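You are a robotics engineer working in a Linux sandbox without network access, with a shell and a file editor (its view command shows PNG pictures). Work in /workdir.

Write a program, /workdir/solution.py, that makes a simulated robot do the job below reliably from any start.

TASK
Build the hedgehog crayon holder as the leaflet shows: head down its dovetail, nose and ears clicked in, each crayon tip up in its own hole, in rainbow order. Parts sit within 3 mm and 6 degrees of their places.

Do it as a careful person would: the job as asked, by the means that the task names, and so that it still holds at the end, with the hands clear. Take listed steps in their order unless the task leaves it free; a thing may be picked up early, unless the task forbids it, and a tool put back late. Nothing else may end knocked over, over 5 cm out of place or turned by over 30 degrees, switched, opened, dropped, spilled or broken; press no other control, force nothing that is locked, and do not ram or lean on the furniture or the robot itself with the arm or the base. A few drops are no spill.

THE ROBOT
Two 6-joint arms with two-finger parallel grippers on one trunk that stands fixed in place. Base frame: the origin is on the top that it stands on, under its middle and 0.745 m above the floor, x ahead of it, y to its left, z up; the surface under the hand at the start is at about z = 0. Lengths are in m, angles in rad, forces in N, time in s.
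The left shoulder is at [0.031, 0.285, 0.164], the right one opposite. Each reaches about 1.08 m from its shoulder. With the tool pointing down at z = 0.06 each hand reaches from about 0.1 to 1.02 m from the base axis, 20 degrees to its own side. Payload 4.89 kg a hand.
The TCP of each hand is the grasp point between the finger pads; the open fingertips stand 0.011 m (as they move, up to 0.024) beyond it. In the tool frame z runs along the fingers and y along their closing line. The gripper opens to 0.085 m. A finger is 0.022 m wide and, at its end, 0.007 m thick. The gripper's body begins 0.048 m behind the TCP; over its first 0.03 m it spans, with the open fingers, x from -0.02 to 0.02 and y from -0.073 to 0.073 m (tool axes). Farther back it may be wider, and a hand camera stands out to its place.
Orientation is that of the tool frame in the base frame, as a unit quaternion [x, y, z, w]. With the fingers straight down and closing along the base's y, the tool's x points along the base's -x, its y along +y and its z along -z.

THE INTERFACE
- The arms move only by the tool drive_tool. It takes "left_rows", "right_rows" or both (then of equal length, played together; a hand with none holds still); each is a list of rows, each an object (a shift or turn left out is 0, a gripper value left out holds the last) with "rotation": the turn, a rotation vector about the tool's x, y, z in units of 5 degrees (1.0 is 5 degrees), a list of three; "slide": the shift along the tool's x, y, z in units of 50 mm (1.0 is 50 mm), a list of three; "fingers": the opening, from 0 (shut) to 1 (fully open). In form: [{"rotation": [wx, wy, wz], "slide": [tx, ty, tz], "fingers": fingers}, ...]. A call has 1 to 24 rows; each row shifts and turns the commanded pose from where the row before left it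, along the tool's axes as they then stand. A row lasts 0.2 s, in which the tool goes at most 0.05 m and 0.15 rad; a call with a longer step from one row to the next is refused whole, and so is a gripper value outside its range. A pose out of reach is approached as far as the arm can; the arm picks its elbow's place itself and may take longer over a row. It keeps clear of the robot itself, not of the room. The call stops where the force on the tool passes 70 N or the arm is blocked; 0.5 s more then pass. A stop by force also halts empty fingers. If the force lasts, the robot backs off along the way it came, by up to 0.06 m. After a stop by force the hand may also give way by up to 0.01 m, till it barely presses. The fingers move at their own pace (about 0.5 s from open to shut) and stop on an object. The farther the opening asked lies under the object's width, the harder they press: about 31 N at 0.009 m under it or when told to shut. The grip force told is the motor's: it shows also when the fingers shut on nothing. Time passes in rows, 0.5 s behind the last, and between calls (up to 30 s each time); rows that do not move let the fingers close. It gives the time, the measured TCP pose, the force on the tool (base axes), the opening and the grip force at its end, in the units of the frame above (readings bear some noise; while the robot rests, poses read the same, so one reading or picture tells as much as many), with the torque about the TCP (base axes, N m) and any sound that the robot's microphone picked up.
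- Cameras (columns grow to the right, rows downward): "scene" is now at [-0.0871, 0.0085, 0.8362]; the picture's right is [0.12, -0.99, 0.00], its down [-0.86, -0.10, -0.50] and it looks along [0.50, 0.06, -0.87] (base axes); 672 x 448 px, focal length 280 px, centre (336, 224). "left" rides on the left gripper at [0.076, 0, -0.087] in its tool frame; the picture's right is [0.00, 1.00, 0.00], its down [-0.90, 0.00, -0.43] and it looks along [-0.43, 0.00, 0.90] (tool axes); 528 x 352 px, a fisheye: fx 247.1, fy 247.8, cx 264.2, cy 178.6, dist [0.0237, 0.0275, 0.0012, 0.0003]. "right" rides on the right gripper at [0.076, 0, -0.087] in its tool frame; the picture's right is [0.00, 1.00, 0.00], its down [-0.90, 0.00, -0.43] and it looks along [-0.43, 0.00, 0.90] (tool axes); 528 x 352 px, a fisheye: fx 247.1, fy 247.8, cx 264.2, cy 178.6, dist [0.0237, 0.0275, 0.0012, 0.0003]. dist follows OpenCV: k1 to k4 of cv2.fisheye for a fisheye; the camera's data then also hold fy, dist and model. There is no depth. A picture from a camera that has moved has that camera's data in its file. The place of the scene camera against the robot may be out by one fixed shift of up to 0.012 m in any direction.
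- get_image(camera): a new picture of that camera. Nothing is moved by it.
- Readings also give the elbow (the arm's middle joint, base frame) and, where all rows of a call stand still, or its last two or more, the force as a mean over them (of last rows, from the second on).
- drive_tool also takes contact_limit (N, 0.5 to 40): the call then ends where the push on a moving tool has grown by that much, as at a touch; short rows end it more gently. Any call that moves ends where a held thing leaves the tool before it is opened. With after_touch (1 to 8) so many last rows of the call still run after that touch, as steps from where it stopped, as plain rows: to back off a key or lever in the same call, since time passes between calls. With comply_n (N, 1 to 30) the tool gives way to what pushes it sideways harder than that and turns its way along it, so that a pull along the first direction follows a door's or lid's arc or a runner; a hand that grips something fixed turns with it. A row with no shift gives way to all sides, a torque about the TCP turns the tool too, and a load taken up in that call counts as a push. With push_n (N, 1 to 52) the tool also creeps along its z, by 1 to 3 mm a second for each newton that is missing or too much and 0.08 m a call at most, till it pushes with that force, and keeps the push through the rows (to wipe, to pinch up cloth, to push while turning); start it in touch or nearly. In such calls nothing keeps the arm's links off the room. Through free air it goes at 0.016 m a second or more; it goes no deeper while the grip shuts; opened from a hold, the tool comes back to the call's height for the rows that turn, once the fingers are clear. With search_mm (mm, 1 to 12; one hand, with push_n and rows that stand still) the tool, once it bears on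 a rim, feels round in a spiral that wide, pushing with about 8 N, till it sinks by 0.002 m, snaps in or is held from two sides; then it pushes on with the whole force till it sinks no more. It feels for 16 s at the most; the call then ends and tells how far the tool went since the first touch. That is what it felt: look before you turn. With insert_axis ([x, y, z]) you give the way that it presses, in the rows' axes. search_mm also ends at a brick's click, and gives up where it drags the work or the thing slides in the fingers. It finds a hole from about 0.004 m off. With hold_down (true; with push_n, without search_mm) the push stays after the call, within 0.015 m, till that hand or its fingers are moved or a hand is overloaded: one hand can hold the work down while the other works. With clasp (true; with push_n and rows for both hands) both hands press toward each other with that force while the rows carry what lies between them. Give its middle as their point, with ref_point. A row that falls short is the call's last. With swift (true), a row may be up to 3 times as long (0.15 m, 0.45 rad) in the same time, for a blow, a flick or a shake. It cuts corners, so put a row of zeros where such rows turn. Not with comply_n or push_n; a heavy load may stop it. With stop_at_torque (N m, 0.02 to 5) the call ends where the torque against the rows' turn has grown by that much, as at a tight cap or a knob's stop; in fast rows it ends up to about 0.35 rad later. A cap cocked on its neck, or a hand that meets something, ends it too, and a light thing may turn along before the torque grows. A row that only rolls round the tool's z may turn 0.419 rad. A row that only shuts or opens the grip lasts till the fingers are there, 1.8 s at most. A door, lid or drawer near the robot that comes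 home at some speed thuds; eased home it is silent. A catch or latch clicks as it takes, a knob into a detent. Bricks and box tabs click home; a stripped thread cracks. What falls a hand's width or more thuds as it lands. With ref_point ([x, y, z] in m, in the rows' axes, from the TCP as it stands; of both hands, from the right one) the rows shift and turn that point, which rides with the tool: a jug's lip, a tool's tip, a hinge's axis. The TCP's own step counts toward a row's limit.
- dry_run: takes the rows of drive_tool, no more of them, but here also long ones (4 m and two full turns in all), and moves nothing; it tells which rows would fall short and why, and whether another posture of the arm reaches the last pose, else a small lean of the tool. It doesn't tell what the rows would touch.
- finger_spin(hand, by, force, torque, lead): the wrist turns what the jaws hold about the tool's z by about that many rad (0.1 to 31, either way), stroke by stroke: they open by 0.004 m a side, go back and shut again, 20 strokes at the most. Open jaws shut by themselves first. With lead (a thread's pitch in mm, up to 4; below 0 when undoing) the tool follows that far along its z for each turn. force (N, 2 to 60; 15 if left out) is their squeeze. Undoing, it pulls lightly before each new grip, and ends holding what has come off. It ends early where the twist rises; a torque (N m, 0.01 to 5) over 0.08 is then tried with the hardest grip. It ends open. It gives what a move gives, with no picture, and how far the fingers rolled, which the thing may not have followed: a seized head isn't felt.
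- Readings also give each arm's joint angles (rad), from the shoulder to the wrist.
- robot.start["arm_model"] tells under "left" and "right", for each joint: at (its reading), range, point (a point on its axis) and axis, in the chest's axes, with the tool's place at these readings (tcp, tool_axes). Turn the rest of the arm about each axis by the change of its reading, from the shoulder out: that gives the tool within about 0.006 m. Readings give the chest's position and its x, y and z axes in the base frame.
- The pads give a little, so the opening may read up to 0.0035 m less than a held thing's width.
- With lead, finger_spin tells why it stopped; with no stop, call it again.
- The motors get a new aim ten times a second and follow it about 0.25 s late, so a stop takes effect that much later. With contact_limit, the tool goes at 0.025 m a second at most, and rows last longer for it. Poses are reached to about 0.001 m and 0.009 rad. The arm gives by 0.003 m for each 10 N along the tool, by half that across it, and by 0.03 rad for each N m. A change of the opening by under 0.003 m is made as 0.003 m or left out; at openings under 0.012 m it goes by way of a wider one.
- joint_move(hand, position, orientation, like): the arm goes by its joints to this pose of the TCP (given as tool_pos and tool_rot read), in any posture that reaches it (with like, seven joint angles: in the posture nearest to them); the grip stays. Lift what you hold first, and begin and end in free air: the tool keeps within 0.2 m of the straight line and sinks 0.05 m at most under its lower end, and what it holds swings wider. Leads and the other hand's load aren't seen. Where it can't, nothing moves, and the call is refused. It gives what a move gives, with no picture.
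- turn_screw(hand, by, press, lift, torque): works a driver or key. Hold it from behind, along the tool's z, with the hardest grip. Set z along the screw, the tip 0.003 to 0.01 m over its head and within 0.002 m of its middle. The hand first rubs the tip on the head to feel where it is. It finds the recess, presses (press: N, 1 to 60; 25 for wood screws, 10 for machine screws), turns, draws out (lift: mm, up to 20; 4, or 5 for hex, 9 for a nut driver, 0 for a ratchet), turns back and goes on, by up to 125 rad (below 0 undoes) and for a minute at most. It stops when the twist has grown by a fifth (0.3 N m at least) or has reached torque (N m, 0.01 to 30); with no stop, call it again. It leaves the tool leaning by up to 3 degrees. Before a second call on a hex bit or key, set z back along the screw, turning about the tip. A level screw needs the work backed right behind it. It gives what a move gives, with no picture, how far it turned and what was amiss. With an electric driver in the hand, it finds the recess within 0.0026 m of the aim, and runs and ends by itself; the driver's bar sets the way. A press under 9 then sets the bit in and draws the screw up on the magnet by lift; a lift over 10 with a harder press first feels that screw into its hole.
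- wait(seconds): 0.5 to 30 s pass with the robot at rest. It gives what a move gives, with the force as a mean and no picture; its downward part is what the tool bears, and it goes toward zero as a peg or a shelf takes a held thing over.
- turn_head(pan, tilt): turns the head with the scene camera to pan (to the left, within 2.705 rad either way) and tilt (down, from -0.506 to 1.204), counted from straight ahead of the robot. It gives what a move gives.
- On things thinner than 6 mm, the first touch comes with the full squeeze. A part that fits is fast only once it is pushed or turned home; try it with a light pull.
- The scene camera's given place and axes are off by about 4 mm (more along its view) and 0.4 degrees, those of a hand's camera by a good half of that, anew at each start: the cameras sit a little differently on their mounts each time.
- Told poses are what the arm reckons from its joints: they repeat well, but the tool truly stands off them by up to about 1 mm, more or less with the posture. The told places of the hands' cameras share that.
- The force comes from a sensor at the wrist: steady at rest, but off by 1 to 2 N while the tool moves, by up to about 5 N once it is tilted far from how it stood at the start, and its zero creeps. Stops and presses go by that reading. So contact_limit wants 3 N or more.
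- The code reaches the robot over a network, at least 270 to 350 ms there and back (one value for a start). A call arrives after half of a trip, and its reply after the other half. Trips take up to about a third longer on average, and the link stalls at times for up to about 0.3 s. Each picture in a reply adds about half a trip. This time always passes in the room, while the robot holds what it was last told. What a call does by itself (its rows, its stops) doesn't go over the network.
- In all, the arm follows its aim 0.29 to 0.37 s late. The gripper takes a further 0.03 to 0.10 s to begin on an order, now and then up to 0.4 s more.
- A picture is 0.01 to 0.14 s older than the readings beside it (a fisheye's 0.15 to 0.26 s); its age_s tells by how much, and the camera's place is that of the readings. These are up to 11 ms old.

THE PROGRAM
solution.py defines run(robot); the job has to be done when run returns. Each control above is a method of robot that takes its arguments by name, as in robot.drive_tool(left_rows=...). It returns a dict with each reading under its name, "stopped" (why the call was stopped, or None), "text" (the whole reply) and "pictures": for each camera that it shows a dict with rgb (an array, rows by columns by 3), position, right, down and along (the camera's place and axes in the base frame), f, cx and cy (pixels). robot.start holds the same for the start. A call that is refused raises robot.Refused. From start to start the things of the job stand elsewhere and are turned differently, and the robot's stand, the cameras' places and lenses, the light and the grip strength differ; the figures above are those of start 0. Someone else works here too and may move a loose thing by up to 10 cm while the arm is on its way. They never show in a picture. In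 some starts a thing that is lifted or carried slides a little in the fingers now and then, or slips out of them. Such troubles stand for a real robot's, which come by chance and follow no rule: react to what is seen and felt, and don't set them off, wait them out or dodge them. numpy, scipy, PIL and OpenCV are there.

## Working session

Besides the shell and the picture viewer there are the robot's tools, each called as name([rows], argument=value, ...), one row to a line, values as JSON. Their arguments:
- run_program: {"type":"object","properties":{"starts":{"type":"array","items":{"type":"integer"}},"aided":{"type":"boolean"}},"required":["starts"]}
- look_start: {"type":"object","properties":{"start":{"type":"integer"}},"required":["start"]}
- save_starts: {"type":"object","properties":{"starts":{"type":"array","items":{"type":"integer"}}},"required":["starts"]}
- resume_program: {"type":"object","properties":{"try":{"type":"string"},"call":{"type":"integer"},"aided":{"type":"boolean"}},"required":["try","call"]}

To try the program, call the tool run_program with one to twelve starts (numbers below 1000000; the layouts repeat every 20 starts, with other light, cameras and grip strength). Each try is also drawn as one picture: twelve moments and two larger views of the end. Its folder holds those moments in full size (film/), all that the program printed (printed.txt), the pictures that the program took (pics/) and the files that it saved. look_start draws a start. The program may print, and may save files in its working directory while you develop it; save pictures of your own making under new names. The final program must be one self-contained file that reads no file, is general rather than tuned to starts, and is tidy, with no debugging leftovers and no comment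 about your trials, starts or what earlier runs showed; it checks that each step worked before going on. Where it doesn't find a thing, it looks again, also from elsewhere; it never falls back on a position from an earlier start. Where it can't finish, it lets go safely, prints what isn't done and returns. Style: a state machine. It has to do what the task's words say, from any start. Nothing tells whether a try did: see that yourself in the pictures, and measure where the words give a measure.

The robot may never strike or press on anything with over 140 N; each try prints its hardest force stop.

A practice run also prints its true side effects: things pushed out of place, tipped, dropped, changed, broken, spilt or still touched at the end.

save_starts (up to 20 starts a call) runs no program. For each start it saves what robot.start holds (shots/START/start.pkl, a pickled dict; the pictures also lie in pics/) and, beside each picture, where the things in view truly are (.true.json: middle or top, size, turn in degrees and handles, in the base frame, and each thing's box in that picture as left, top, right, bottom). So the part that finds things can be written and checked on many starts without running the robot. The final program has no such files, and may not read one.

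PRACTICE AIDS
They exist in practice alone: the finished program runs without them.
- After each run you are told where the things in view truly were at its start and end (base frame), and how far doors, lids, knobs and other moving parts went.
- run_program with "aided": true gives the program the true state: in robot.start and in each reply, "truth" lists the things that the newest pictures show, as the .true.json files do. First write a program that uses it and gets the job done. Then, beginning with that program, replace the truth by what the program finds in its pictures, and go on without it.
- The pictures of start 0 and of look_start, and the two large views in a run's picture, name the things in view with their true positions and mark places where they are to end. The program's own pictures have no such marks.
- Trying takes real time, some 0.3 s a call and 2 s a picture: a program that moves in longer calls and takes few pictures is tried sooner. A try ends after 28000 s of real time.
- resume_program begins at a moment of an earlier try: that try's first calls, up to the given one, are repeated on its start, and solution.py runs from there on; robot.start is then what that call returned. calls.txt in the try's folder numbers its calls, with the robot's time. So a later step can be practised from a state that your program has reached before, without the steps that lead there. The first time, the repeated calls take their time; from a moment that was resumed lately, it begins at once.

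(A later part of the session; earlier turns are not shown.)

```bash
cd /workdir && cat src/50_job.py
```

```text
# ---------------------------------------------------------------- the job

class Job:
    """The state machine. Each state is a method that returns the next one."""

    TRIES = 8
    HOVER = 0.055
    AREA = ((0.39, 0.0), np.array([0.27, 0.60]))
    # Rounds of points on the table that each hand looks down on, y towards its own side.
    ROUNDS = [[(0.45, 0.33), (0.45, 0.11), (0.28, 0.11), (0.28, 0.33)],
              [(0.30, 0.50), (0.50, 0.46), (0.50, 0.22), (0.37, 0.22), (0.37, 0.0), (0.22, 0.05)]]

    def __init__(self, robot):
        self.robot = robot
        self.arms = [Arm(robot, "left"), Arm(robot, "right")]
        self.racks = Thing("board", RACKS)
        self.leaflet = Thing("leaflet", LEAFLET)
        self.body = Thing("body", BODY)
        self.parts = kit(self.body)
        self.head, self.pegs, self.crayons = self.parts[0], self.parts[1:4], self.parts[4:]
        self.overview = []
        self.due = self.part = self.head
        self.hold = self.spin = self.origin = None
        self.fitting = False
        self.misses = 0

    def run(self):
        state = self.begin
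        state = RESUME(self) or state  # DBG
        while state and self.due.tries < self.TRIES:
            DBG('--', state.__name__, self.part.name, self.arm.name, round(self.arm.reply['time']))  # DBG
            SNAP(self, state)  # DBG
            try:
                state = state()
            except Trouble as trouble:
                print(f"{self.part.name}: {trouble}")
                self.due.tries += 1
                state = self.recover
        try:
            self.withdraw()
        except Trouble as trouble:
            print(trouble)
        undone = [part.name for part in self.parts if not part.home]
        print("Not done: " + ", ".join(undone) if undone else "The hedgehog is built.")

    # -- the surroundings

    def things(self, *without):
        return [thing for thing in (self.racks, self.leaflet, self.body, *self.parts)
                if thing.pose is not None and thing not in without]

    def room(self, *without):
        return Room(self.things(self.arm.load, *without), self.racks.pose)

    def sights(self, views, point, *without):
        """The views, each with the mask of where nothing known stands in front of this point."""
        return [(view, view.mask(self.things(*without), np.linalg.norm(point - view.eye))) for view in views]

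    def match(self, thing, views, leeway, **options):
        """Fits a thing to the views and tells whether it is there; what is built onto it goes along."""
        before, sights = thing.pose, self.sights(views, thing.middle, thing)
        score = fit(thing, sights, leeway, **options)
        DBG('  match', thing.name, '%.2f' % score, 'col %.2f' % thing.colour_error(sights) if thing in self.crayons else '', thing=thing, views=views)  # DBG
        if not thing.is_seen(score, sights):
            thing.pose = before
            return False
        for part in self.parts:
            if part.home and thing in (part.host, self.body):
                part.pose = part.goal
        return True

    def confirm(self, thing, views, leeway, **options):
        if not self.match(thing, views, leeway, **options):
            raise Trouble(f"the {thing.name} is not seen where it was expected")

    # -- moving and looking

    def go(self, goal, opening=None):
        if not self.arm.travel(goal, self.room(), opening):
            raise Trouble(f"the {self.arm.name} hand finds no free way")

    def park(self):
        self.go(shift(0.40, self.arm.side * 0.52, 0.34) @ hand(0), FULL_OPENING)

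    def use(self, arm):
        if arm is not self.arm:
            self.park()
            self.arm = arm

    def look(self, point, distance, things=(), yaw=None, pitch=15, apart=()):
        """A picture of the point from about this attitude, or from the nearest one that is free."""
        arm, room, screens = self.arm, self.room(), self.room(*things)
        yaw = arm.yaw if yaw is None else yaw
        bearing = (arm.load or Part).bearing
        opening = None if arm.load else FULL_OPENING
        options = itertools.product(range(-180, 180, 30), {pitch, -15, 0, 15, 30, 45}, (0, 20, 45, 80))
        for swerve, lean, farther in sorted(options, key=lambda o: abs(o[0]) / 2 + abs(o[1] - pitch) + o[2]):
            attitude = hand(yaw + swerve * DEG, lean * DEG)
            ray = carry(attitude, (-math.sin(bearing), 0, math.cos(bearing)))
            eye = point - (distance + farther * MM) * ray
            tool = shift(*(eye - carry(attitude, CAMERA))) @ attitude
            if (all(angle(ray, point - view.eye) > 30 * DEG for view in apart)
                    and screens.distance(np.linspace(point - 0.02 * ray, eye, 30)) > 5 * MM
                    and arm.fits(tool, room) and arm.spare(tool, room, opening or arm.width) > arm.MARGIN
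                    and arm.travel(tool, room, opening)):
                return arm.picture()
        raise Trouble("there is no free place to look from")

    # -- finding things

    def read_overview(self):
        """Finds everything that is not yet built in from the pictures of the whole table."""
        loose = [part for part in self.parts if not part.home]
        for part in loose:
            part.pose, part.leeway, part.sunk = None, None, -1.0
        chart = Chart([(view, view.free) for view in self.overview], *self.AREA)
        self.racks.pose = search_board(chart)
        if self.racks.pose is None:
            return
        self.leaflet.pose = search_leaflet(chart, self.racks.pose)
        self.find_racked([part for part in self.crayons if part in loose])
        body, head = self.body, self.head
        if body.pose is None or not self.match(body, self.nearest(body.middle, self.overview), LEVEL):
            self.find_by_spots(body, chart, body.spots + (head.spots if head.home else []))
        if not head.home:
            self.find_by_spots(head, chart, head.spots)
        self.match(self.racks, self.overview, (3, 3, 0, 0, 0, 0.5))
        for crayon in self.crayons:
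            if crayon.pose is None:
                self.find_crayon(crayon, self.overview, *self.AREA)
        self.find_pegs([part for part in self.pegs if part in loose], self.overview, *self.AREA)

    def nearest(self, point, views):
        """The views that show this point best."""
        views = [view for view in views if inside(view.free, view.project(point))]
        return sorted(views, key=lambda view: np.linalg.norm(point - view.eye))[:3]

    def find_racked(self, crayons):
        poses = [self.racks.pose @ shift(*hole) @ turn(z=-math.pi / 2) for hole in RACK_HOLES]
        shafts = [carry(pose, np.outer(np.linspace(0.035, 0.07, 8), UP)) for pose in poses]
        colours = [colour_at(shaft, [(view, view.free) for view in self.nearest(shaft[4], self.overview)])
                   for shaft in shafts]
        errors = np.reshape([colour_error(colours, crayon.name) for crayon in crayons], (-1, len(poses)))
        for row, column in zip(*linear_sum_assignment(errors.clip(max=0.4))):
            if errors[row, column] < 0.3:
                crayon = crayons[row]
                crayon.pose, crayon.leeway, crayon.sunk = poses[column], (3, 3, 0, 0.1, 0.1, 0), RACK_DEPTH

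    def find_by_spots(self, thing, chart, spots):
        thing.pose = search_spots(chart, spots)
        if thing.pose is not None and not self.match(thing, self.nearest(thing.middle, self.overview), LEVEL):
            thing.pose = None

    def find_pegs(self, pegs, views, middle, half):
        """Gives each of the pegs the likeliest knob of its colour within this area."""
        chart = Chart([(view, view.mask(self.things(*pegs))) for view in views], middle, half)
        found = []
        for knob, contrast in search_knobs(chart, self.room())[:2 * len(pegs) + 1] if pegs else ():
            sights = self.sights(self.nearest(knob, views), knob, *pegs)
            guesses = [pointing(level(yaw * DEG) - slope * UP, knob) @ shift(z=-KNOB_LENGTH / 2)
                       for yaw in range(0, 360, 30) for slope in (0, 0.8)]
            score, pose = best_fit(PEG, guesses, sights, (1.5, 3, 3, 15, 5, 0))
            red, green, _ = colour_at(carry(pose, lathe((5 * MM, 3 * MM), (10 * MM, 3 * MM))), sights)
            DBG('  knob', knob.round(3), '%.2f %.2f red %.2f' % (contrast, score, (red - green) / (green + 15)))  # DBG
            if score > 0.6:
                found.append((score * contrast, red - green < 0.22 * (green + 15), pose))
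        for peg in pegs:
            peg.pose = None
            for _, black, pose in sorted(found, key=lambda f: -f[0]):
                if (peg.pose is None and black == (peg.name == "nose")
                        and all(gap(pose, other.pose) > 8 * MM for other in self.things() if other in self.pegs)):
                    peg.pose = pose

    def find_crayon(self, crayon, views, middle, half):
        chart = Chart([(view, view.mask(self.things(crayon))) for view in views], middle, half)
        rod = search_colour(chart, crayon.name)
        crayon.pose = None
        if rod:
            centre, axis = rod
            guesses = [pointing(way * axis, centre) @ shift(z=along * MM - CRAYON_LENGTH / 2)
                       for way in (1, -1) for along in (-16, -8, 0, 8, 16)]
            sights = self.sights(self.nearest(centre, views), centre)
            score, pose = best_fit(CRAYON, guesses, sights, (5, 5, 8, 10, 10, 0), 7 * MM)
            DBG('  rod', centre.round(3), axis.round(2), '%.2f' % score)  # DBG
            crayon.pose = pose if score > 0.5 else None

    # -- states: getting to know the scene

    def begin(self):
        for self.arm in reversed(self.arms):
            self.park()
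        return self.survey

    def survey(self):
        self.overview = []
        yaw = (0, 30, -30)[self.due.tries // 2 % 3] * DEG
        for points in self.ROUNDS:
            for arm in sorted(self.arms, key=lambda arm: arm is not self.arm):
                self.use(arm)
                self.overview += [self.look(np.array([x, arm.side * y, 0.0]), 0.33, yaw=yaw) for x, y in points]
            self.read_overview()
            if all(thing.pose is not None for thing in (self.racks, self.body, self.due)):
                break
        if self.racks.pose is None or self.body.pose is None:
            raise Trouble("the board or the body is not found")
        return self.choose if all(arm.calibrated for arm in self.arms) else self.calibrate

    def calibrate(self):
        """Measures how each camera sits on its hand, by the body's holes seen from five sides."""
        for arm in sorted(self.arms, key=lambda arm: arm is not self.arm):
            self.use(arm)
            back = carry(self.body.pose, (-0.07, 0, 0.05))
            views = [self.look(back, 0.16, [self.body], arm.side * yaw * DEG, pitch)
                     for yaw, pitch in ((90, 20), (40, 30), (0, -8), (-90, 20), (-150, 5))]
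            mount = np.zeros(6)
            self.confirm(self.body, views, (10, 10, 0, 0, 0, 5), reach=8 * MM, mount=mount)
            DBG('  mount', (mount[:3] / MM).round(2), (mount[3:] / DEG).round(2))  # DBG
            arm.mount, arm.calibrated = mount, True
            for view in self.overview:
                if view.camera == arm.name:
                    view.remount(mount)
        self.read_overview()
        return self.choose

    # -- states: fetching a part

    def choose(self):
        todo = [part for part in self.parts if not part.home]
        if not todo:
            return self.review
        self.due = self.part = todo[0]
        if self.due.pose is None:
            if self.due.placed:
                self.due.pose = self.due.goal
                return self.verify
            raise Trouble("it is not found")
        if self.due is self.head:
            self.part = next((peg for peg in self.pegs if self.in_the_heads_place(peg)), self.head)
        return self.plan

    def in_the_heads_place(self, part):
        place = Room([Thing("place", HEAD, self.head.goal)], None)
        return (part is not self.head and not self.head.home and part.pose is not None
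                and place.distance(carry(part.pose, part.shape.skin)) < 0.022)

    def plan(self):
        """Brings a hand over the part, to fit it or else to lay it down where it can be taken better."""
        part = self.part
        if part.leeway is None:
            return self.inspect
        may_fit = part is self.due and part.may_be_fitted() and part.tries % 4 != 3
        for self.fitting in (True, False) if may_fit else (False, True)[:1 + (part is self.due)]:
            holds = part.fitting_holds if self.fitting else part.moving_holds
            for arm, self.hold, self.spin in itertools.islice(self.choices(part, holds, self.fitting), 6):
                self.use(arm)
                tool = part.pose @ turn(z=self.spin) @ self.hold.pose
                if arm.travel(shift(z=self.HOVER) @ tool, self.room(), self.hold.opening):
                    return self.approach
        raise Trouble("there is no room to take hold of it")

    def by_nearness(self, point):
        return sorted(self.arms, key=lambda arm: np.linalg.norm(point - arm.base) - 0.05 * (arm is self.arm))

    def choices(self, part, holds, fitting):
        """Each arm, hold and spin about the part's axis that will do, those with most room first."""
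        room, options = self.room(part), []
        for hold, spin in itertools.product(holds, part.spins):
            tool = part.pose @ turn(z=spin) @ hold.pose
            if tool[2, 2] < -0.5:
                rooms = [room.around_hand(tool, hold.width)] + [
                    room.around_hand(shift(z=z) @ tool, hold.opening) for z in np.linspace(0, self.HOVER, 5)]
                spare, height = np.min(rooms, axis=0)
                if spare > 0.3 * MM and height > 0.8 * MM:
                    options.append((min(spare, 4 * MM), hold, spin, tool))
        for _, hold, spin, tool in sorted(options, key=lambda option: -option[0]):
            for arm in self.by_nearness(part.middle):
                if (arm.fits(tool, room) and arm.fits(shift(z=self.HOVER) @ tool, room)
                        and (not fitting or self.way_in(part, arm, inverse(hold.pose), hold.width))):
                    yield arm, hold, spin

    def inspect(self):
        """Measures a part that was only seen from afar, from two sides."""
        part = self.part
        self.use(self.by_nearness(part.middle)[0])
        middle = part.middle
        views = [self.look(middle, 0.15, [part], pitch=5)]
        if part is self.head:
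            self.confirm(part, views, LEVEL)
            part.leeway = LEVEL
            return self.choose
        views.append(self.look(middle, 0.15, [part], pitch=35, apart=views))
        if part in self.pegs:
            self.find_pegs([part], views, middle, 0.02)
        else:
            self.find_crayon(part, views, middle, 0.06)
        if part.pose is None:
            raise Trouble("it is not seen where it was expected")
        self.match(part, views, (3, 3, 3, 10, 10, 0))
        axis, middle = part.pose[:3, 2], part.middle
        floor = BOARD_TOP * (middle[2] > KNOB_RADIUS + BOARD_TOP / 2)
        length = np.ptp(part.shape.skin[:, 2])
        if abs(axis[2]) * length < 5 * MM and abs(middle[2] - KNOB_RADIUS - floor) < 2.5 * MM:
            part.pose = part.resting(np.r_[middle[:2], floor], heading(axis))
            part.leeway = (0, 3, 3, 10, 0, 0)
            self.confirm(part, views, part.leeway)
        else:
            part.pose = pointing(axis, part.pose[:3, 3])
            part.leeway = (0.3, 3, 3, 3, 0.5, 0)
        return self.choose

    def approach(self):
        """Looks again from just above the part, as it may have been moved."""
        part, before = self.part, self.part.pose
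        self.confirm(part, [self.arm.picture()], part.leeway)
        if gap(before, part.pose) > 5 * MM:
            raise Trouble("it has been moved")
        return self.take

    def take(self):
        arm, part, hold = self.arm, self.part, self.hold
        self.origin, self.misses = part.pose @ turn(z=self.spin), 0
        tool = self.origin @ hold.pose
        if arm.feel(shift(z=self.HOVER) @ tool, shift(z=3 * MM) @ tool, 4 * MM, 6):
            raise Trouble("the fingers met something on the way down")
        arm.move(tool)
        arm.set_opening(0)
        DBG('  width %.1f' % (arm.width / MM), 'err', ((inverse(tool) @ arm.pose)[:3, 3] / MM).round(2))  # DBG
        if abs(arm.width - hold.width) > 4 * MM:
            raise Trouble("the fingers did not close on it as planned")
        error = inverse(arm.pose) @ tool
        arm.load, part.sunk = part, -1.0
        arm.grasp = shift(error[0, 3], 0, error[2, 3]) @ turn(y=rotation_vector(error)[1]) @ inverse(hold.pose)
        arm.move(shift(z=0.03) @ arm.aim)
        return self.line_up if self.fitting else self.set_aside

    def let_go(self, way_out):
        arm = self.arm
        arm.load = None
        arm.set_opening(arm.width + 7 * MM)
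        arm.move(shift(*way_out) @ arm.aim)

    def set_down(self, tool):
        """Lowers the load until it touches, with the hand at about this pose, and lets go."""
        arm, near = self.arm, shift(z=5 * MM) @ tool
        if not arm.feel(frame(tool[:3, :3], np.r_[tool[:2, 3], arm.aim[2, 3]]), near, 2.5 * MM, 4):
            arm.feel(near, shift(z=-1 * MM) @ tool, 1 * MM, 4)
        self.let_go(UP * 0.045)

    def set_aside(self):
        """Lays the part down on a free spot from which it can be taken for fitting."""
        arm, part, room = self.arm, self.part, self.room()
        board, held = self.racks.pose, part.pose
        places = [carry(board, (x, y, 0)) for x in np.arange(-0.12, 0.121, 0.03) for y in np.arange(-0.33, 0.331, 0.03)]
        snout = heading(self.body.pose[:3, 0])
        wanted = carry(self.body.pose, (0.13, 0, 0))
        for place, yaw in itertools.product(sorted(places, key=lambda p: np.linalg.norm(p - wanted)),
                                            (0, 45, -45, 90, -90, 180)):
            part.pose = rest = part.resting(place, snout + yaw * DEG)
            tool = rest @ inverse(arm.grasp)
            good = (room.distance(carry(rest, part.shape.skin)) > 0.03 and not self.in_the_heads_place(part)
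                    and arm.fits(tool, room) and room.around_hand(tool, arm.width + 7 * MM)[0] > 8 * MM
                    and any(self.choices(part, part.fitting_holds, False)))
            part.pose = held
            if good and arm.travel(shift(z=0.03) @ tool, room):
                self.set_down(tool)
                part.pose, part.leeway = rest, None
                self.due.tries += 1
                return self.choose
        raise Trouble("there is no free spot to lay it down")

    # -- states: fitting a part

    def way_in(self, part, arm, grasp, width):
        """A spin about the seat's axis that the hand has room for, and how far above the seat it must stop."""
        room = self.room(part)
        for spin, stop in itertools.product(part.spins, np.arange(0, part.caught - 1.9 * MM, 1 * MM)):
            tools = [part.goal @ turn(z=spin) @ shift(z=z) @ inverse(grasp)
                     for z in (stop, part.entry, part.entry + part.standoff)]
            if all(min(room.around_hand(tool, opening)) > 0.5 * MM and arm.fits(tool, room)
                   for tool in tools for opening in (width, width + 7 * MM)):
                return turn(z=spin), stop
        return None

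    def check_hold(self, view):
        """Measures where the part sits in the fingers by now."""
        arm, part = self.arm, self.part
        before = arm.grasp  # DBG
        if self.match(part, [view], part.slack):
            arm.grasp = inverse(view.tool) @ part.pose
        DBG('  in hand', ((inverse(before) @ arm.grasp)[:3, 3] / MM).round(2), (rotation_vector(inverse(before) @ arm.grasp) / DEG).round(1))  # DBG

    def seat_for_hand(self):
        """The held part's seat, turned to suit the hand, and how far above it the hand must stop."""
        way = self.way_in(self.part, self.arm, self.arm.grasp, self.hold.width)
        if not way:
            raise Trouble("the hand has no room at the part's place")
        return self.part.goal @ way[0], way[1]

    def holding_at(self, seat, offset, height):
        return seat @ shift(*offset, height) @ inverse(self.arm.grasp)

    def line_up(self):
        """Measures the host and the part in the hand afresh and brings the one over the other."""
        arm, part, host = self.arm, self.part, self.part.host
        over = (part.lead_in, part.entry + part.standoff)
        tool = self.holding_at(self.seat_for_hand()[0], *over)
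        in_sight = part.spot and arm.grasp[2, 2] < -0.95
        if not in_sight:
            top = carry(host.pose, np.mean([spot[0] for spot in host.spots], axis=0))
            view = self.look(top, 0.16, [host], heading(tool[:3, 1]) - math.pi / 2, round(part.bearing / DEG))
            self.confirm(host, [view], LEVEL)
        self.go(self.holding_at(self.seat_for_hand()[0], *over))
        view = arm.picture()
        self.check_hold(view)
        if in_sight:
            self.confirm(host, [view], LEVEL)
        return self.insert

    def height_over(self, seat):
        return (inverse(seat) @ self.part.pose)[2, 3]

    def wriggle(self, seat, offset):
        """Rubs the load round under a light push, so that a chamfer can draw it in; tells whether it sank."""
        arm, height, radius = self.arm, self.height_over(seat), self.part.wriggle
        circle = [self.holding_at(seat, offset + radius * level(share * 3 * math.pi)[:2],
                                  height - (1.2 + 1.3 * share) * MM) for share in np.linspace(0, 1, 13)]
        arm.drive(arm.rows(circle + [self.holding_at(seat, offset, height - 2.8 * MM)]))
        DBG('  wriggle %.1f %.1f' % (height / MM, self.height_over(seat) / MM))  # DBG
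        return self.height_over(seat) < height - 1.7 * MM

    def feel_in(self, seat, entry, stop=0.0):
        """Lowers the load into a seat, trying places round about while it lands on the rim.

        Returns the height at which it came to rest, or None if it is back above the rim.
        """
        arm, part, above, way_up = self.arm, self.part, entry + 3 * MM, []
        for offset in part.offsets:
            start, mouth, end = (self.holding_at(seat, offset, height)
                                 for height in (above, entry - 5 * MM, stop or -7 * MM))
            arm.glide(arm.rows(way_up + [start], 3 * MM))
            touched = arm.feel(start, mouth, 0.8 * MM, 5.5)
            if not touched or part.wriggle and self.wriggle(seat, offset):
                touched = arm.feel(arm.aim, end, 1.4 * MM, 7)
            height = self.height_over(seat)
            DBG('  probe', (np.array(offset) / MM).round(1), touched, ((inverse(seat) @ part.pose)[:3, 3] / MM).round(2), 'stop', stop)  # DBG
            if height < part.caught and (touched or stop):
                return height
            above = max(above, height + 3 * MM)
            way_up = [self.holding_at(seat, offset, above)]
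            if not touched:
                break
        arm.glide(arm.rows(way_up, 3 * MM))
        return None

    def insert(self):
        arm, part = self.arm, self.part
        seat, stop = self.seat_for_hand()
        over, near = (self.holding_at(seat, part.lead_in, part.entry + z) for z in (part.standoff, 3 * MM))
        arm.snapped = False
        height = None if arm.feel(over, near, 3 * MM, 4) else self.feel_in(seat, part.entry, stop)
        if height is None:
            arm.move(over)
            self.due.tries += 1
            self.misses += 1
            if self.misses % 2:
                return self.line_up
            raise Trouble("it does not go in")
        self.let_go(seat[:3, 2] * part.way_out)
        part.pose, part.placed, part.pressed = part.goal, True, False
        return self.press if part.clicks or part is self.head and height > 2 * MM else self.verify

    def press(self):
        """Pushes the part home with the shut fingertips."""
        arm, part, room = self.arm, self.part, self.room(self.part)
        part.pose = part.goal

        def fingers_at(height):
            return part.goal @ shift(*part.top) @ shift(z=height + fingertip(0)) @ turn(z=spin) @ HAND_DOWN

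        for spin in Part.spins:
            if (min(room.around_hand(fingers_at(0), 0)) > 1 * MM and arm.fits(fingers_at(0), room)
                    and arm.travel(fingers_at(0.03), self.room(), 0)):
                break
        else:
            raise Trouble("the hand has no room to press it")
        if not arm.feel(fingers_at(0.03), fingers_at(part.caught + 2 * MM), 3 * MM, 5):
            arm.feel(arm.aim, fingers_at(-4 * MM), 1.5 * MM, 5)
        for force in (20, 40) if part.clicks else (12,):
            firm = arm.feel(arm.aim, fingers_at(-force * 0.5 * MM), force / 16 * MM, force)
            height = (inverse(arm.pose) @ fingers_at(0))[2, 3]
            DBG('  press', force, firm, arm.snapped, ((inverse(fingers_at(0)) @ arm.pose)[:3, 3] / MM).round(1), arm.read('ft_force'))  # DBG
            if arm.snapped:
                break
        arm.move(fingers_at(0.03))
        part.pressed = arm.snapped or abs(height) < 2 * MM
        if not part.pressed:
            raise Trouble("it does not go home under a push")
        return self.verify

    def height_in_seat(self, part, views):
        """How far above its seat the part is seen, or None if it is not seen in its place."""
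        part.pose, part.sunk = part.goal, part.seated_to
        seen = self.match(part, views, part.play)
        error = inverse(part.goal) @ part.pose
        DBG('  seat', (error[:3, 3] / MM).round(1), (rotation_vector(error) / DEG).round(1))  # DBG
        sideways = np.hypot(*carry(error, (0, 0, max(part.seated_to, 0)))[:2])
        if seen and sideways < 3 * MM and angle(error[:3, 2], UP) < 6 * DEG:
            return error[2, 3]
        part.pose = part.goal
        return None

    def verify(self):
        """Looks whether the part sits in its place, also from the sides if need be."""
        part, views = self.part, [self.arm.picture()]
        for _ in range(3):
            height = self.height_in_seat(part, views[-2:])
            if height is not None and (height < 2 * MM or part.pressed):
                return self.accept
            if len(views) < 3:
                views.append(self.look(part.middle, 0.15, [part], pitch=-15, apart=views))
        if height is None:
            raise Trouble("it does not sit in its place")
        return self.press

    def accept(self):
        part = self.part
        part.home = True
        if part is not self.head:
            part.pose = part.goal
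        part.host.spots = [spot for spot in part.host.spots if spot is not part.spot]
        return self.choose

    # -- states: trouble and the end

    def recover(self):
        arm = self.arm
        if arm.load and arm.width > self.hold.width / 2:
            return self.put_back
        if arm.load or arm.width < 0.06:
            self.let_go(UP * 0.03)
        return self.survey

    def put_back(self):
        """Returns the part to where it was taken from, so that it can be grasped anew."""
        arm, part, origin = self.arm, self.part, self.origin
        tool = origin @ inverse(arm.grasp)
        self.go(shift(z=0.03) @ tool)
        if part in self.crayons and origin[2, 2] > 0.99 and self.feel_in(origin, RACK_DEPTH) is not None:
            self.let_go(UP * self.HOVER)
        else:
            self.set_down(tool)
        part.pose = origin
        return self.survey

    def review(self):
        """Looks the finished hedgehog over from both sides."""
        self.use(self.by_nearness(self.body.middle)[0])
        middle, snout = carry(self.body.pose, (-0.04, 0, 0.06)), heading(self.body.pose[:3, 0])
        views = [self.look(middle, 0.22, self.parts + [self.body], snout + side * 100 * DEG, -15) for side in (1, -1)]
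        self.match(self.body, views, LEVEL)
        for part in self.parts:
            height = self.height_in_seat(part, views)
            if not part.reviewed and (height is None or height > 2.5 * MM):
                part.home, part.reviewed = False, True
                self.due = self.part = part
                return self.verify
        return None

    def withdraw(self):
        """Puts down whatever is still held and takes the hand clear."""
        arm = self.arm
        if arm.load:
            self.set_down(shift(z=-carry(arm.load.pose, arm.load.shape.skin)[:, 2].min()) @ arm.aim)
        self.park()


def run(robot):
    Job(robot).run()
```

```bash
cd /workdir && cat src/20_view.py src/30_find.py src/32_fit.py
```

```text
# ---------------------------------------------------------------- the gripper's shape

WRIST_TO_TCP = 0.242
FINGER_HALF = 11 * MM
FULL_OPENING = 85 * MM


def fingertip(width):
    """How far the fingertips stand beyond the TCP at this opening."""
    return math.sqrt(57.5 ** 2 - (width / MM / 2 - 5.6) ** 2) * MM - 33 * MM


def gripper_boxes(width):
    """Rows of (low corner, high corner, room wanted) for the half of the hand at y > 0."""
    w, tip = width / MM / 2, fingertip(width) / MM
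    return np.array([
        (-11, w, tip - 19, 11, w + 7.5, tip, 0),
        (-11, w, tip - 38, 11, w + 13, tip - 19, 1),
        (-14, w, tip - 58, 14, w + 32, tip - 38, 2),
        (-20, 0, -100, 20, max(62, w + 31), -44, 4),
        (-42, 0, -150, 42, 42, -65, 6),
        (0, 0, -135, 100, 25, -72, 8)]) * MM


# ---------------------------------------------------------------- pictures

class View:
    """A picture from a hand camera; `mount` corrects the camera's told place."""

    def __init__(self, camera, picture, mount, tool, width):
        self.camera = camera
        self.image = picture["rgb"].astype(np.float32)
        u, _, vt = np.linalg.svd(np.array([picture[k] for k in ("right", "down", "along")]).T)
        self.told = frame(u @ vt, picture["position"])
        self.focal = np.array([picture["f"], picture["fy"]])
        self.centre = np.array([picture["cx"], picture["cy"]])
        self.lens = np.r_[np.asarray(picture["dist"], float)[::-1], 1.0]
        self.tool = tool
        self.remount(mount)
        self.free = self.outside_of_hand(width)

    def remount(self, mount):
        self.pose = self.told @ shift(*mount[:3]) @ turn(*mount[3:])
        self.eye = self.pose[:3, 3]

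    def project(self, points):
        local = (np.asarray(points) - self.eye) @ self.pose[:3, :3]
        radius = np.hypot(local[..., 0], local[..., 1]) + 1e-12
        off_axis = np.minimum(np.arctan2(radius, local[..., 2]), 1.6)
        bent = off_axis * np.polyval(self.lens, off_axis ** 2)
        return local[..., :2] * (bent / radius)[..., None] * self.focal + self.centre

    def colours(self, pixels):
        pixels = np.asarray(pixels, np.float32)
        return cv2.remap(self.image, pixels.reshape(len(pixels), -1, 2), None, cv2.INTER_CUBIC,
                         borderMode=cv2.BORDER_REPLICATE).reshape(*pixels.shape[:-1], 3)

    def outside_of_hand(self, width):
        free = np.zeros(self.image.shape[:2], np.uint8)
        cv2.circle(free, tuple(self.centre.astype(int).tolist()), 278, 1, -1)
        for box in gripper_boxes(width)[:4]:
            for side in (1, -1):
                corners = block(*(np.linspace(a, b, 4) for a, b in zip(box[:3], box[3:6])))
                self.paint(free, carry(self.tool, corners * (1, side, 1)), 0)
        return cv2.erode(free, np.ones((3, 3), np.uint8), iterations=2,
                         borderType=cv2.BORDER_CONSTANT, borderValue=0)

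    def paint(self, mask, points, value):
        cv2.fillConvexPoly(mask, cv2.convexHull(np.round(self.project(points)).astype(np.int32)), value)

    def mask(self, hiding, depth=np.inf):
        """Where neither the hand nor a part of these things nearer than `depth` is in the way."""
        free = np.ones_like(self.free)
        for thing in hiding:
            for skin in thing.shape.skins:
                points = carry(thing.pose, skin)
                points = points[np.linalg.norm(points - self.eye, axis=1) < depth]
                points = points[unit(points - self.eye) @ self.pose[:3, 2] > 0.3]
                if len(points):
                    self.paint(free, points, 0)
        return cv2.erode(free, np.ones((3, 3), np.uint8)) & self.free


def inside(mask, pixels):
    column = np.clip(np.round(pixels[..., 0]).astype(int), 0, mask.shape[1] - 1)
    row = np.clip(np.round(pixels[..., 1]).astype(int), 0, mask.shape[0] - 1)
    return mask[row, column] > 0


# ---------------------------------------------------------------- searching the pictures

class Chart:
    """A level grid onto which views are redrawn, so that they can be searched together."""

    CELL = 1.25 * MM

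    def __init__(self, sights, middle, half):
        cells = np.ceil(2 * np.broadcast_to(half, 2) / self.CELL).astype(int)
        self.grid = np.asarray(middle)[:2] - half + self.CELL * np.moveaxis(np.indices(cells), 0, -1)
        self.sights = sights

    def points(self, height, stride=1):
        return np.dstack([self.grid, np.broadcast_to(height, self.grid.shape[:2])])[::stride, ::stride]

    def layer(self, height, measure, stride=1):
        """A measure of the colours at this height; near and steep views count most."""
        points = self.points(height, stride)
        total, weights = 0.0, 3.0
        for view, mask in self.sights:
            pixels = view.project(points)
            ray = points - view.eye
            weight = inside(mask, pixels) * ray[..., 2] ** 2 / np.sum(ray ** 2, axis=-1) ** 2
            total += weight * measure(view.colours(pixels))
            weights += weight
        return (total / weights).astype(np.float32)

    def search(self, probes, yaws, floor, least, allowed=True):
        """The pose on the floor at which the probes (layer, x, y) have their highest mean."""
        best, pose = least, None
        for yaw in yaws:
            offsets = carry(turn(z=yaw), [(x, y, 0) for _, x, y in probes]) / self.CELL
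            total = sum(slid(layer, *offset[:2]) for (layer, _, _), offset in zip(probes, offsets))
            total = np.where(allowed, total / len(probes), -np.inf)
            cell = np.unravel_index(total.argmax(), total.shape)
            if total[cell] > best:
                best, pose = total[cell], shift(*self.grid[cell], floor) @ turn(z=yaw)
        return pose


def slid(layer, rows, columns):
    return cv2.warpAffine(layer, np.array([[1.0, 0, -columns], [0, 1.0, -rows]]), layer.shape[::-1],
                          flags=cv2.INTER_NEAREST)


def coolness(colours):
    """High on the mat and on paper, low on wood."""
    blurred = cv2.GaussianBlur(colours, (0, 0), 1.5)
    return np.clip((blurred[..., 2] + 5) / (blurred[..., 0] + 5), 0.6, 1.0) - 0.8


def darkness(radius, powers):
    """A measure of how much darker a disc is than nearly all of the ring around it.

    The powers of red, green and blue say what counts as dark.
    """
    cells = radius / Chart.CELL

    def measure(colours):
        grey = np.exp(np.log(cv2.GaussianBlur(colours, (0, 0), 0.7).clip(0) + 10) @ np.float32(powers))
        core, soft = (cv2.GaussianBlur(grey, (0, 0), cells * share) for share in (0.5, 0.25))
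        ring = np.sort([slid(soft, 1.7 * cells * math.cos(a), 1.7 * cells * math.sin(a))
                        for a in np.arange(8) * math.pi / 4], axis=0)[2]
        return np.clip(1 - core / (ring + 1e-3), 0, 0.5)
    return measure


def search_board(chart):
    cool = chart.layer(BOARD_TOP / 2, coolness)
    probes = []
    for layer, half in ((cool, BOARD_HALF - 4 * MM), (-cool, BOARD_HALF + 4 * MM)):
        for along, side in itertools.product(np.linspace(-0.9, 0.9, 7), (1, -1)):
            probes += [(layer, *(half * (along, side))), (layer, *(half * (side, along)))]
    return chart.search(probes, np.arange(-15, 16) * DEG, BOARD_TOP, 0.04)


def search_leaflet(chart, board):
    """The leaflet's foot is a pale edge on the table beyond the board."""
    cool = chart.layer(0.0, coolness)
    probes = [(sign * cool, sign * 4 * MM, y * MM) for y in range(-200, 201, 40) for sign in (1, -1)]
    probes += [(-cool, 6 * MM, side * y * MM) for y in (216, 230, 250) for side in (1, -1)]
    beyond = (chart.grid - board[:2, 3]) @ board[:2, 0] - BOARD_HALF[0]
    return chart.search(probes, np.arange(-15, 16) * DEG, 0.0, 0.04, (beyond > 0.005) & (beyond < 0.15))


def search_spots(chart, spots):
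    """The pose on the board of the thing that has these dark spots."""
    layers, probes = {}, []
    for (x, y, z), _, radius in spots:
        key = (round(z / (4 * MM)), radius)
        if key not in layers:
            layers[key] = chart.layer(BOARD_TOP + z, darkness(radius, (1, 0, 0)))
        probes.append((layers[key], x, y))
    return chart.search(probes, np.arange(0, 360, 3) * DEG, BOARD_TOP, 0.18)


def search_knobs(chart, room):
    """Places on the floor that look like a peg's knob, the likeliest first, with their contrast."""
    height = cv2.GaussianBlur(room.floor(chart.points(0.0)), (0, 0), 8) + KNOB_RADIUS
    layer = cv2.GaussianBlur(chart.layer(height, darkness(KNOB_RADIUS, (-1.5, 2.5, 0))), (0, 0), 1.5)
    peaks = (layer == cv2.dilate(layer, np.ones((9, 9), np.uint8))) & (layer > 0.16)
    return sorted(zip(chart.points(height)[peaks], layer[peaks]), key=lambda knob: -knob[1])


def colour_error(colours, name):
    """How far the hue and saturation are from those of this crayon."""
    colours = np.asarray(colours, np.float32)
    hsv = cv2.cvtColor(colours.clip(1).reshape(-1, 1, 3), cv2.COLOR_RGB2HSV).reshape(colours.shape)
    wanted = (0.5 if name == "pink" else 0.8) * np.exp(1j * DEG * CRAYON_HUES[name])
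    return np.abs(hsv[..., 1] * np.exp(1j * DEG * hsv[..., 0]) - wanted)


def colour_at(points, sights):
    """The usual colour that is seen at these points."""
    samples = [np.zeros((1, 3))]
    for view, mask in sights:
        pixels = view.project(points)
        samples.append(view.colours(pixels)[inside(mask, pixels)])
    return np.median(np.concatenate(samples), axis=0)


def search_colour(chart, name):
    """The middle and the axis of the longest rod of a crayon's colour, however it lies."""
    heights = np.arange(6, 120, 5) * MM
    cloud = np.concatenate([
        chart.points(z, 2)[chart.layer(z, lambda c: colour_error(c, name) < 0.25, 2) > 0.7] for z in heights])
    if len(cloud) < 20:
        return None
    tree = cKDTree(cloud)
    rod = cloud[tree.query_ball_point(cloud, 0.02, return_length=True).argmax()]
    for _ in range(3):
        near = cloud[tree.query_ball_point(rod, 0.06)]
        rod = near.mean(axis=0)
    return rod, np.linalg.svd(near - rod, full_matrices=False)[2][0]


# ---------------------------------------------------------------- fitting shapes to pictures

def outline(view, thing, step):
    """Points of the thing on its outline in this view, their pixels and the outline's normals."""
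    eye = carry(inverse(thing.pose), view.eye)
    axes = turn(*swing(unit(thing.shape.middle - eye)))[:3, :3]

    def flat(points):
        local = (points - eye) @ axes
        return local[:, :2] / np.maximum(local[:, 2:], 1e-3) * view.focal[0]

    rings = [lump[cv2.convexHull(flat(lump).astype(np.float32), returnPoints=False).ravel()]
             for lump in thing.shape.lumps]
    rings = [np.r_[ring, ring[:1]] for ring in rings]
    pairs = []
    for ring in rings:
        length = np.r_[0, np.cumsum(np.linalg.norm(np.diff(flat(ring), axis=0), axis=1))]
        at = np.arange(step / 2, length[-1], max(step, length[-1] / 150))
        pair = np.array([np.array([np.interp(at + nudge, length, c) for c in ring.T]).T
                         for nudge in (0, -0.4, 0.4)])
        for other in rings:
            if other is not ring:
                corners = flat(other)
                outward = unit(np.diff(corners, axis=0))[:, ::-1] * (1, -1)
                beyond = np.sum((flat(pair[0])[:, None] - corners[:-1]) * outward, axis=-1)
                pair = pair[:, beyond.max(axis=1) > 1]
        pairs.append(pair)
    pairs = np.concatenate(pairs, axis=1)
    pairs = pairs[:, pairs[0, :, 2] > thing.sunk + 1 * MM]
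    pixels = view.project(carry(thing.pose, pairs))
    return pairs[0], pixels[0], unit(pixels[2] - pixels[1])[:, ::-1] * (1, -1)


def nearest_edges(view, pixels, normals, span):
    """How far along each normal the clearest edge lies, and how clear it is (0 to 1)."""
    steps = np.arange(-span - 1, span + 1.01, 0.25)
    lines = pixels[:, None] + normals[:, None] * steps[:, None]
    sideways = normals[:, None, ::-1] * (0.7, -0.7)
    profile = sum(view.colours(lines + k * sideways) for k in (-1, 0, 1)) / 3
    slope = np.linalg.norm(profile[:, 6:] - profile[:, :-6], axis=-1)
    slope /= np.linalg.norm(profile.mean(axis=1), axis=-1)[:, None] + 40
    steps, rows = steps[3:-3], np.arange(len(pixels))
    peak = np.argmax(slope * np.exp(-0.5 * (steps / span) ** 2), axis=1)
    for _ in range(3):
        peak = np.clip(peak, 1, len(steps) - 2)
        before, top, after = (slope[rows, peak + k] for k in (-1, 0, 1))
        summit = steps[peak] + 0.125 * np.clip((before - after) / np.minimum(before - 2 * top + after, -1e-9), -2, 2)
        peak += (after > top).astype(int) - (before > top)
    return summit, np.minimum(top / 0.2, 1)


def spot_rim(view, pose, spot, free):
    """A spot's pixel and its rim around that, or None if the view has no plain sight of it."""
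    centre, normal, radius = spot
    sight = unit(carry(inverse(pose), view.eye) - centre)
    facing = normal if normal.any() else sight
    middle = view.project(carry(pose, centre))
    rim = view.project(carry(pose @ shift(*centre) @ turn(*swing(facing)), lathe((0, radius)))) - middle
    return (middle, rim) if facing @ sight > 0.7 and inside(free, middle + 1.3 * rim).all() else None


def spot_centre(view, middle, rim, span):
    """The pixel at the middle of the dark spot that has this rim, or None."""
    size = np.linalg.norm(rim, axis=1)
    around = np.round(middle).astype(int) + np.mgrid[-span:span + 1, -span:span + 1].reshape(2, -1).T
    core, ring = (view.colours(around[:, None] + share * rim[::4])[..., 0] for share in (0.5, 1.6))
    darker = 1 - (core.mean(axis=1) + 10) / (np.sort(ring, axis=1)[:, 1] + 10)
    middle = around[darker.argmax()].astype(float)
    shares = np.linspace(0, 1.8, 37)
    for _ in range(3):
        profile = view.colours(middle + rim[:, None] * shares[:, None])[..., 0]
        level = (np.quantile(profile[:, :12], 0.3) + profile[:, 24:].max(axis=1, keepdims=True)) / 2
        index = np.argmax(profile[:, 8:] > level, axis=1) + 8
        low, high = (profile[np.arange(len(rim)), index + k] for k in (-1, 0))
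        reach = (shares[index] - 0.05 * np.clip((high - level[:, 0]) / (high - low + 1e-6), 0, 1)) * size
        design = np.c_[unit(rim), size]
        weight = np.ones(len(rim))
        for _ in range(3):
            solution = np.linalg.lstsq(design * weight[:, None], reach * weight, rcond=None)[0]
            misfit = np.abs(design @ solution - reach)
            weight = 1 / np.hypot(1, misfit / 0.3)
        middle += np.clip(solution[:2], -2, 2)
    plain = darker.max() > 0.3 and 0.65 < solution[2] < 1.35 and np.median(misfit) < 0.2 + 0.03 * size.mean()
    return middle if plain else None


def fit(thing, sights, leeway, reach=4 * MM, mount=None):
    """Moves the thing until its outline and spots match the views; returns how well (0 to 1).

    `leeway` is the likely error of its pose, in mm along and degrees about its own axes, and
    `reach` how far to look for its edges. A `mount` is that of the views, and is corrected too.
    """
    sigma = np.r_[np.multiply(leeway, [MM] * 3 + [DEG] * 3), [3 * MM] * 3, [0.5 * DEG] * 3]
    moving = np.flatnonzero(np.r_[leeway, [mount is not None] * 6])
    middle = shift(*thing.shape.middle)
    start, state, values = thing.pose @ middle, np.zeros(12), np.zeros(len(moving))

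    def place(values):
        state[moving] = values * sigma[moving]
        thing.pose = start @ shift(*state[:3]) @ turn(*state[3:6]) @ inverse(middle)
        if mount is not None:
            mount[:] = state[6:]
            for view, _ in sights:
                view.remount(mount)

    def misfits(values, marks, scale):
        place(values)
        errors = np.concatenate(
            [weights * np.sum((view.project(carry(thing.pose, points)) - pixels) * normals, axis=1)
             for view, points, pixels, normals, weights in marks])
        return np.r_[errors * np.sqrt(2 / (1 + np.hypot(1, errors / scale))), 0.3 * values]

    for share in (1, 0.6, 0.3, 0):
        marks, matched, sought = [], 0.0, 0.0
        for view, free in sights:
            span = max(2, round(share * reach * view.focal[0] / np.linalg.norm(thing.middle - view.eye)))
            points, pixels, normals = outline(view, thing, 1.5)
            shown = inside(free, pixels)
            sought += max(shown.sum(), 0.4 * len(shown))
            if shown.any():
                points, pixels, normals = points[shown], pixels[shown], normals[shown]
                offsets, clarity = nearest_edges(view, pixels, normals, span)
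                matched += clarity @ np.exp(-0.5 * offsets ** 2)
                marks.append((view, points, pixels + normals * offsets[:, None], normals,
                              clarity * (0.1 if thing.shape.spots else 0.4)))
            for spot in thing.spots:
                rim = spot_rim(view, thing.pose, spot, free)
                pixel = rim and spot_centre(view, *rim, span)
                sought += 20 * bool(rim)
                if pixel is not None:
                    matched += 20
                    marks.append((view, spot[0], pixel, np.eye(2), 1.0))
        if not marks:
            return 0.0
        values = least_squares(misfits, values, args=(marks, 0.25 + share), max_nfev=6).x
        place(values)
    return matched / sought


def best_fit(shape, poses, sights, leeway, reach=4 * MM):
    """How well the shape fits from the best of these poses on, and the pose that it ends in."""
    things = [Thing("guess", shape, pose) for pose in poses]
    scores = [fit(thing, sights, leeway, reach) for thing in things]
    return max(scores), things[int(np.argmax(scores))].pose
```

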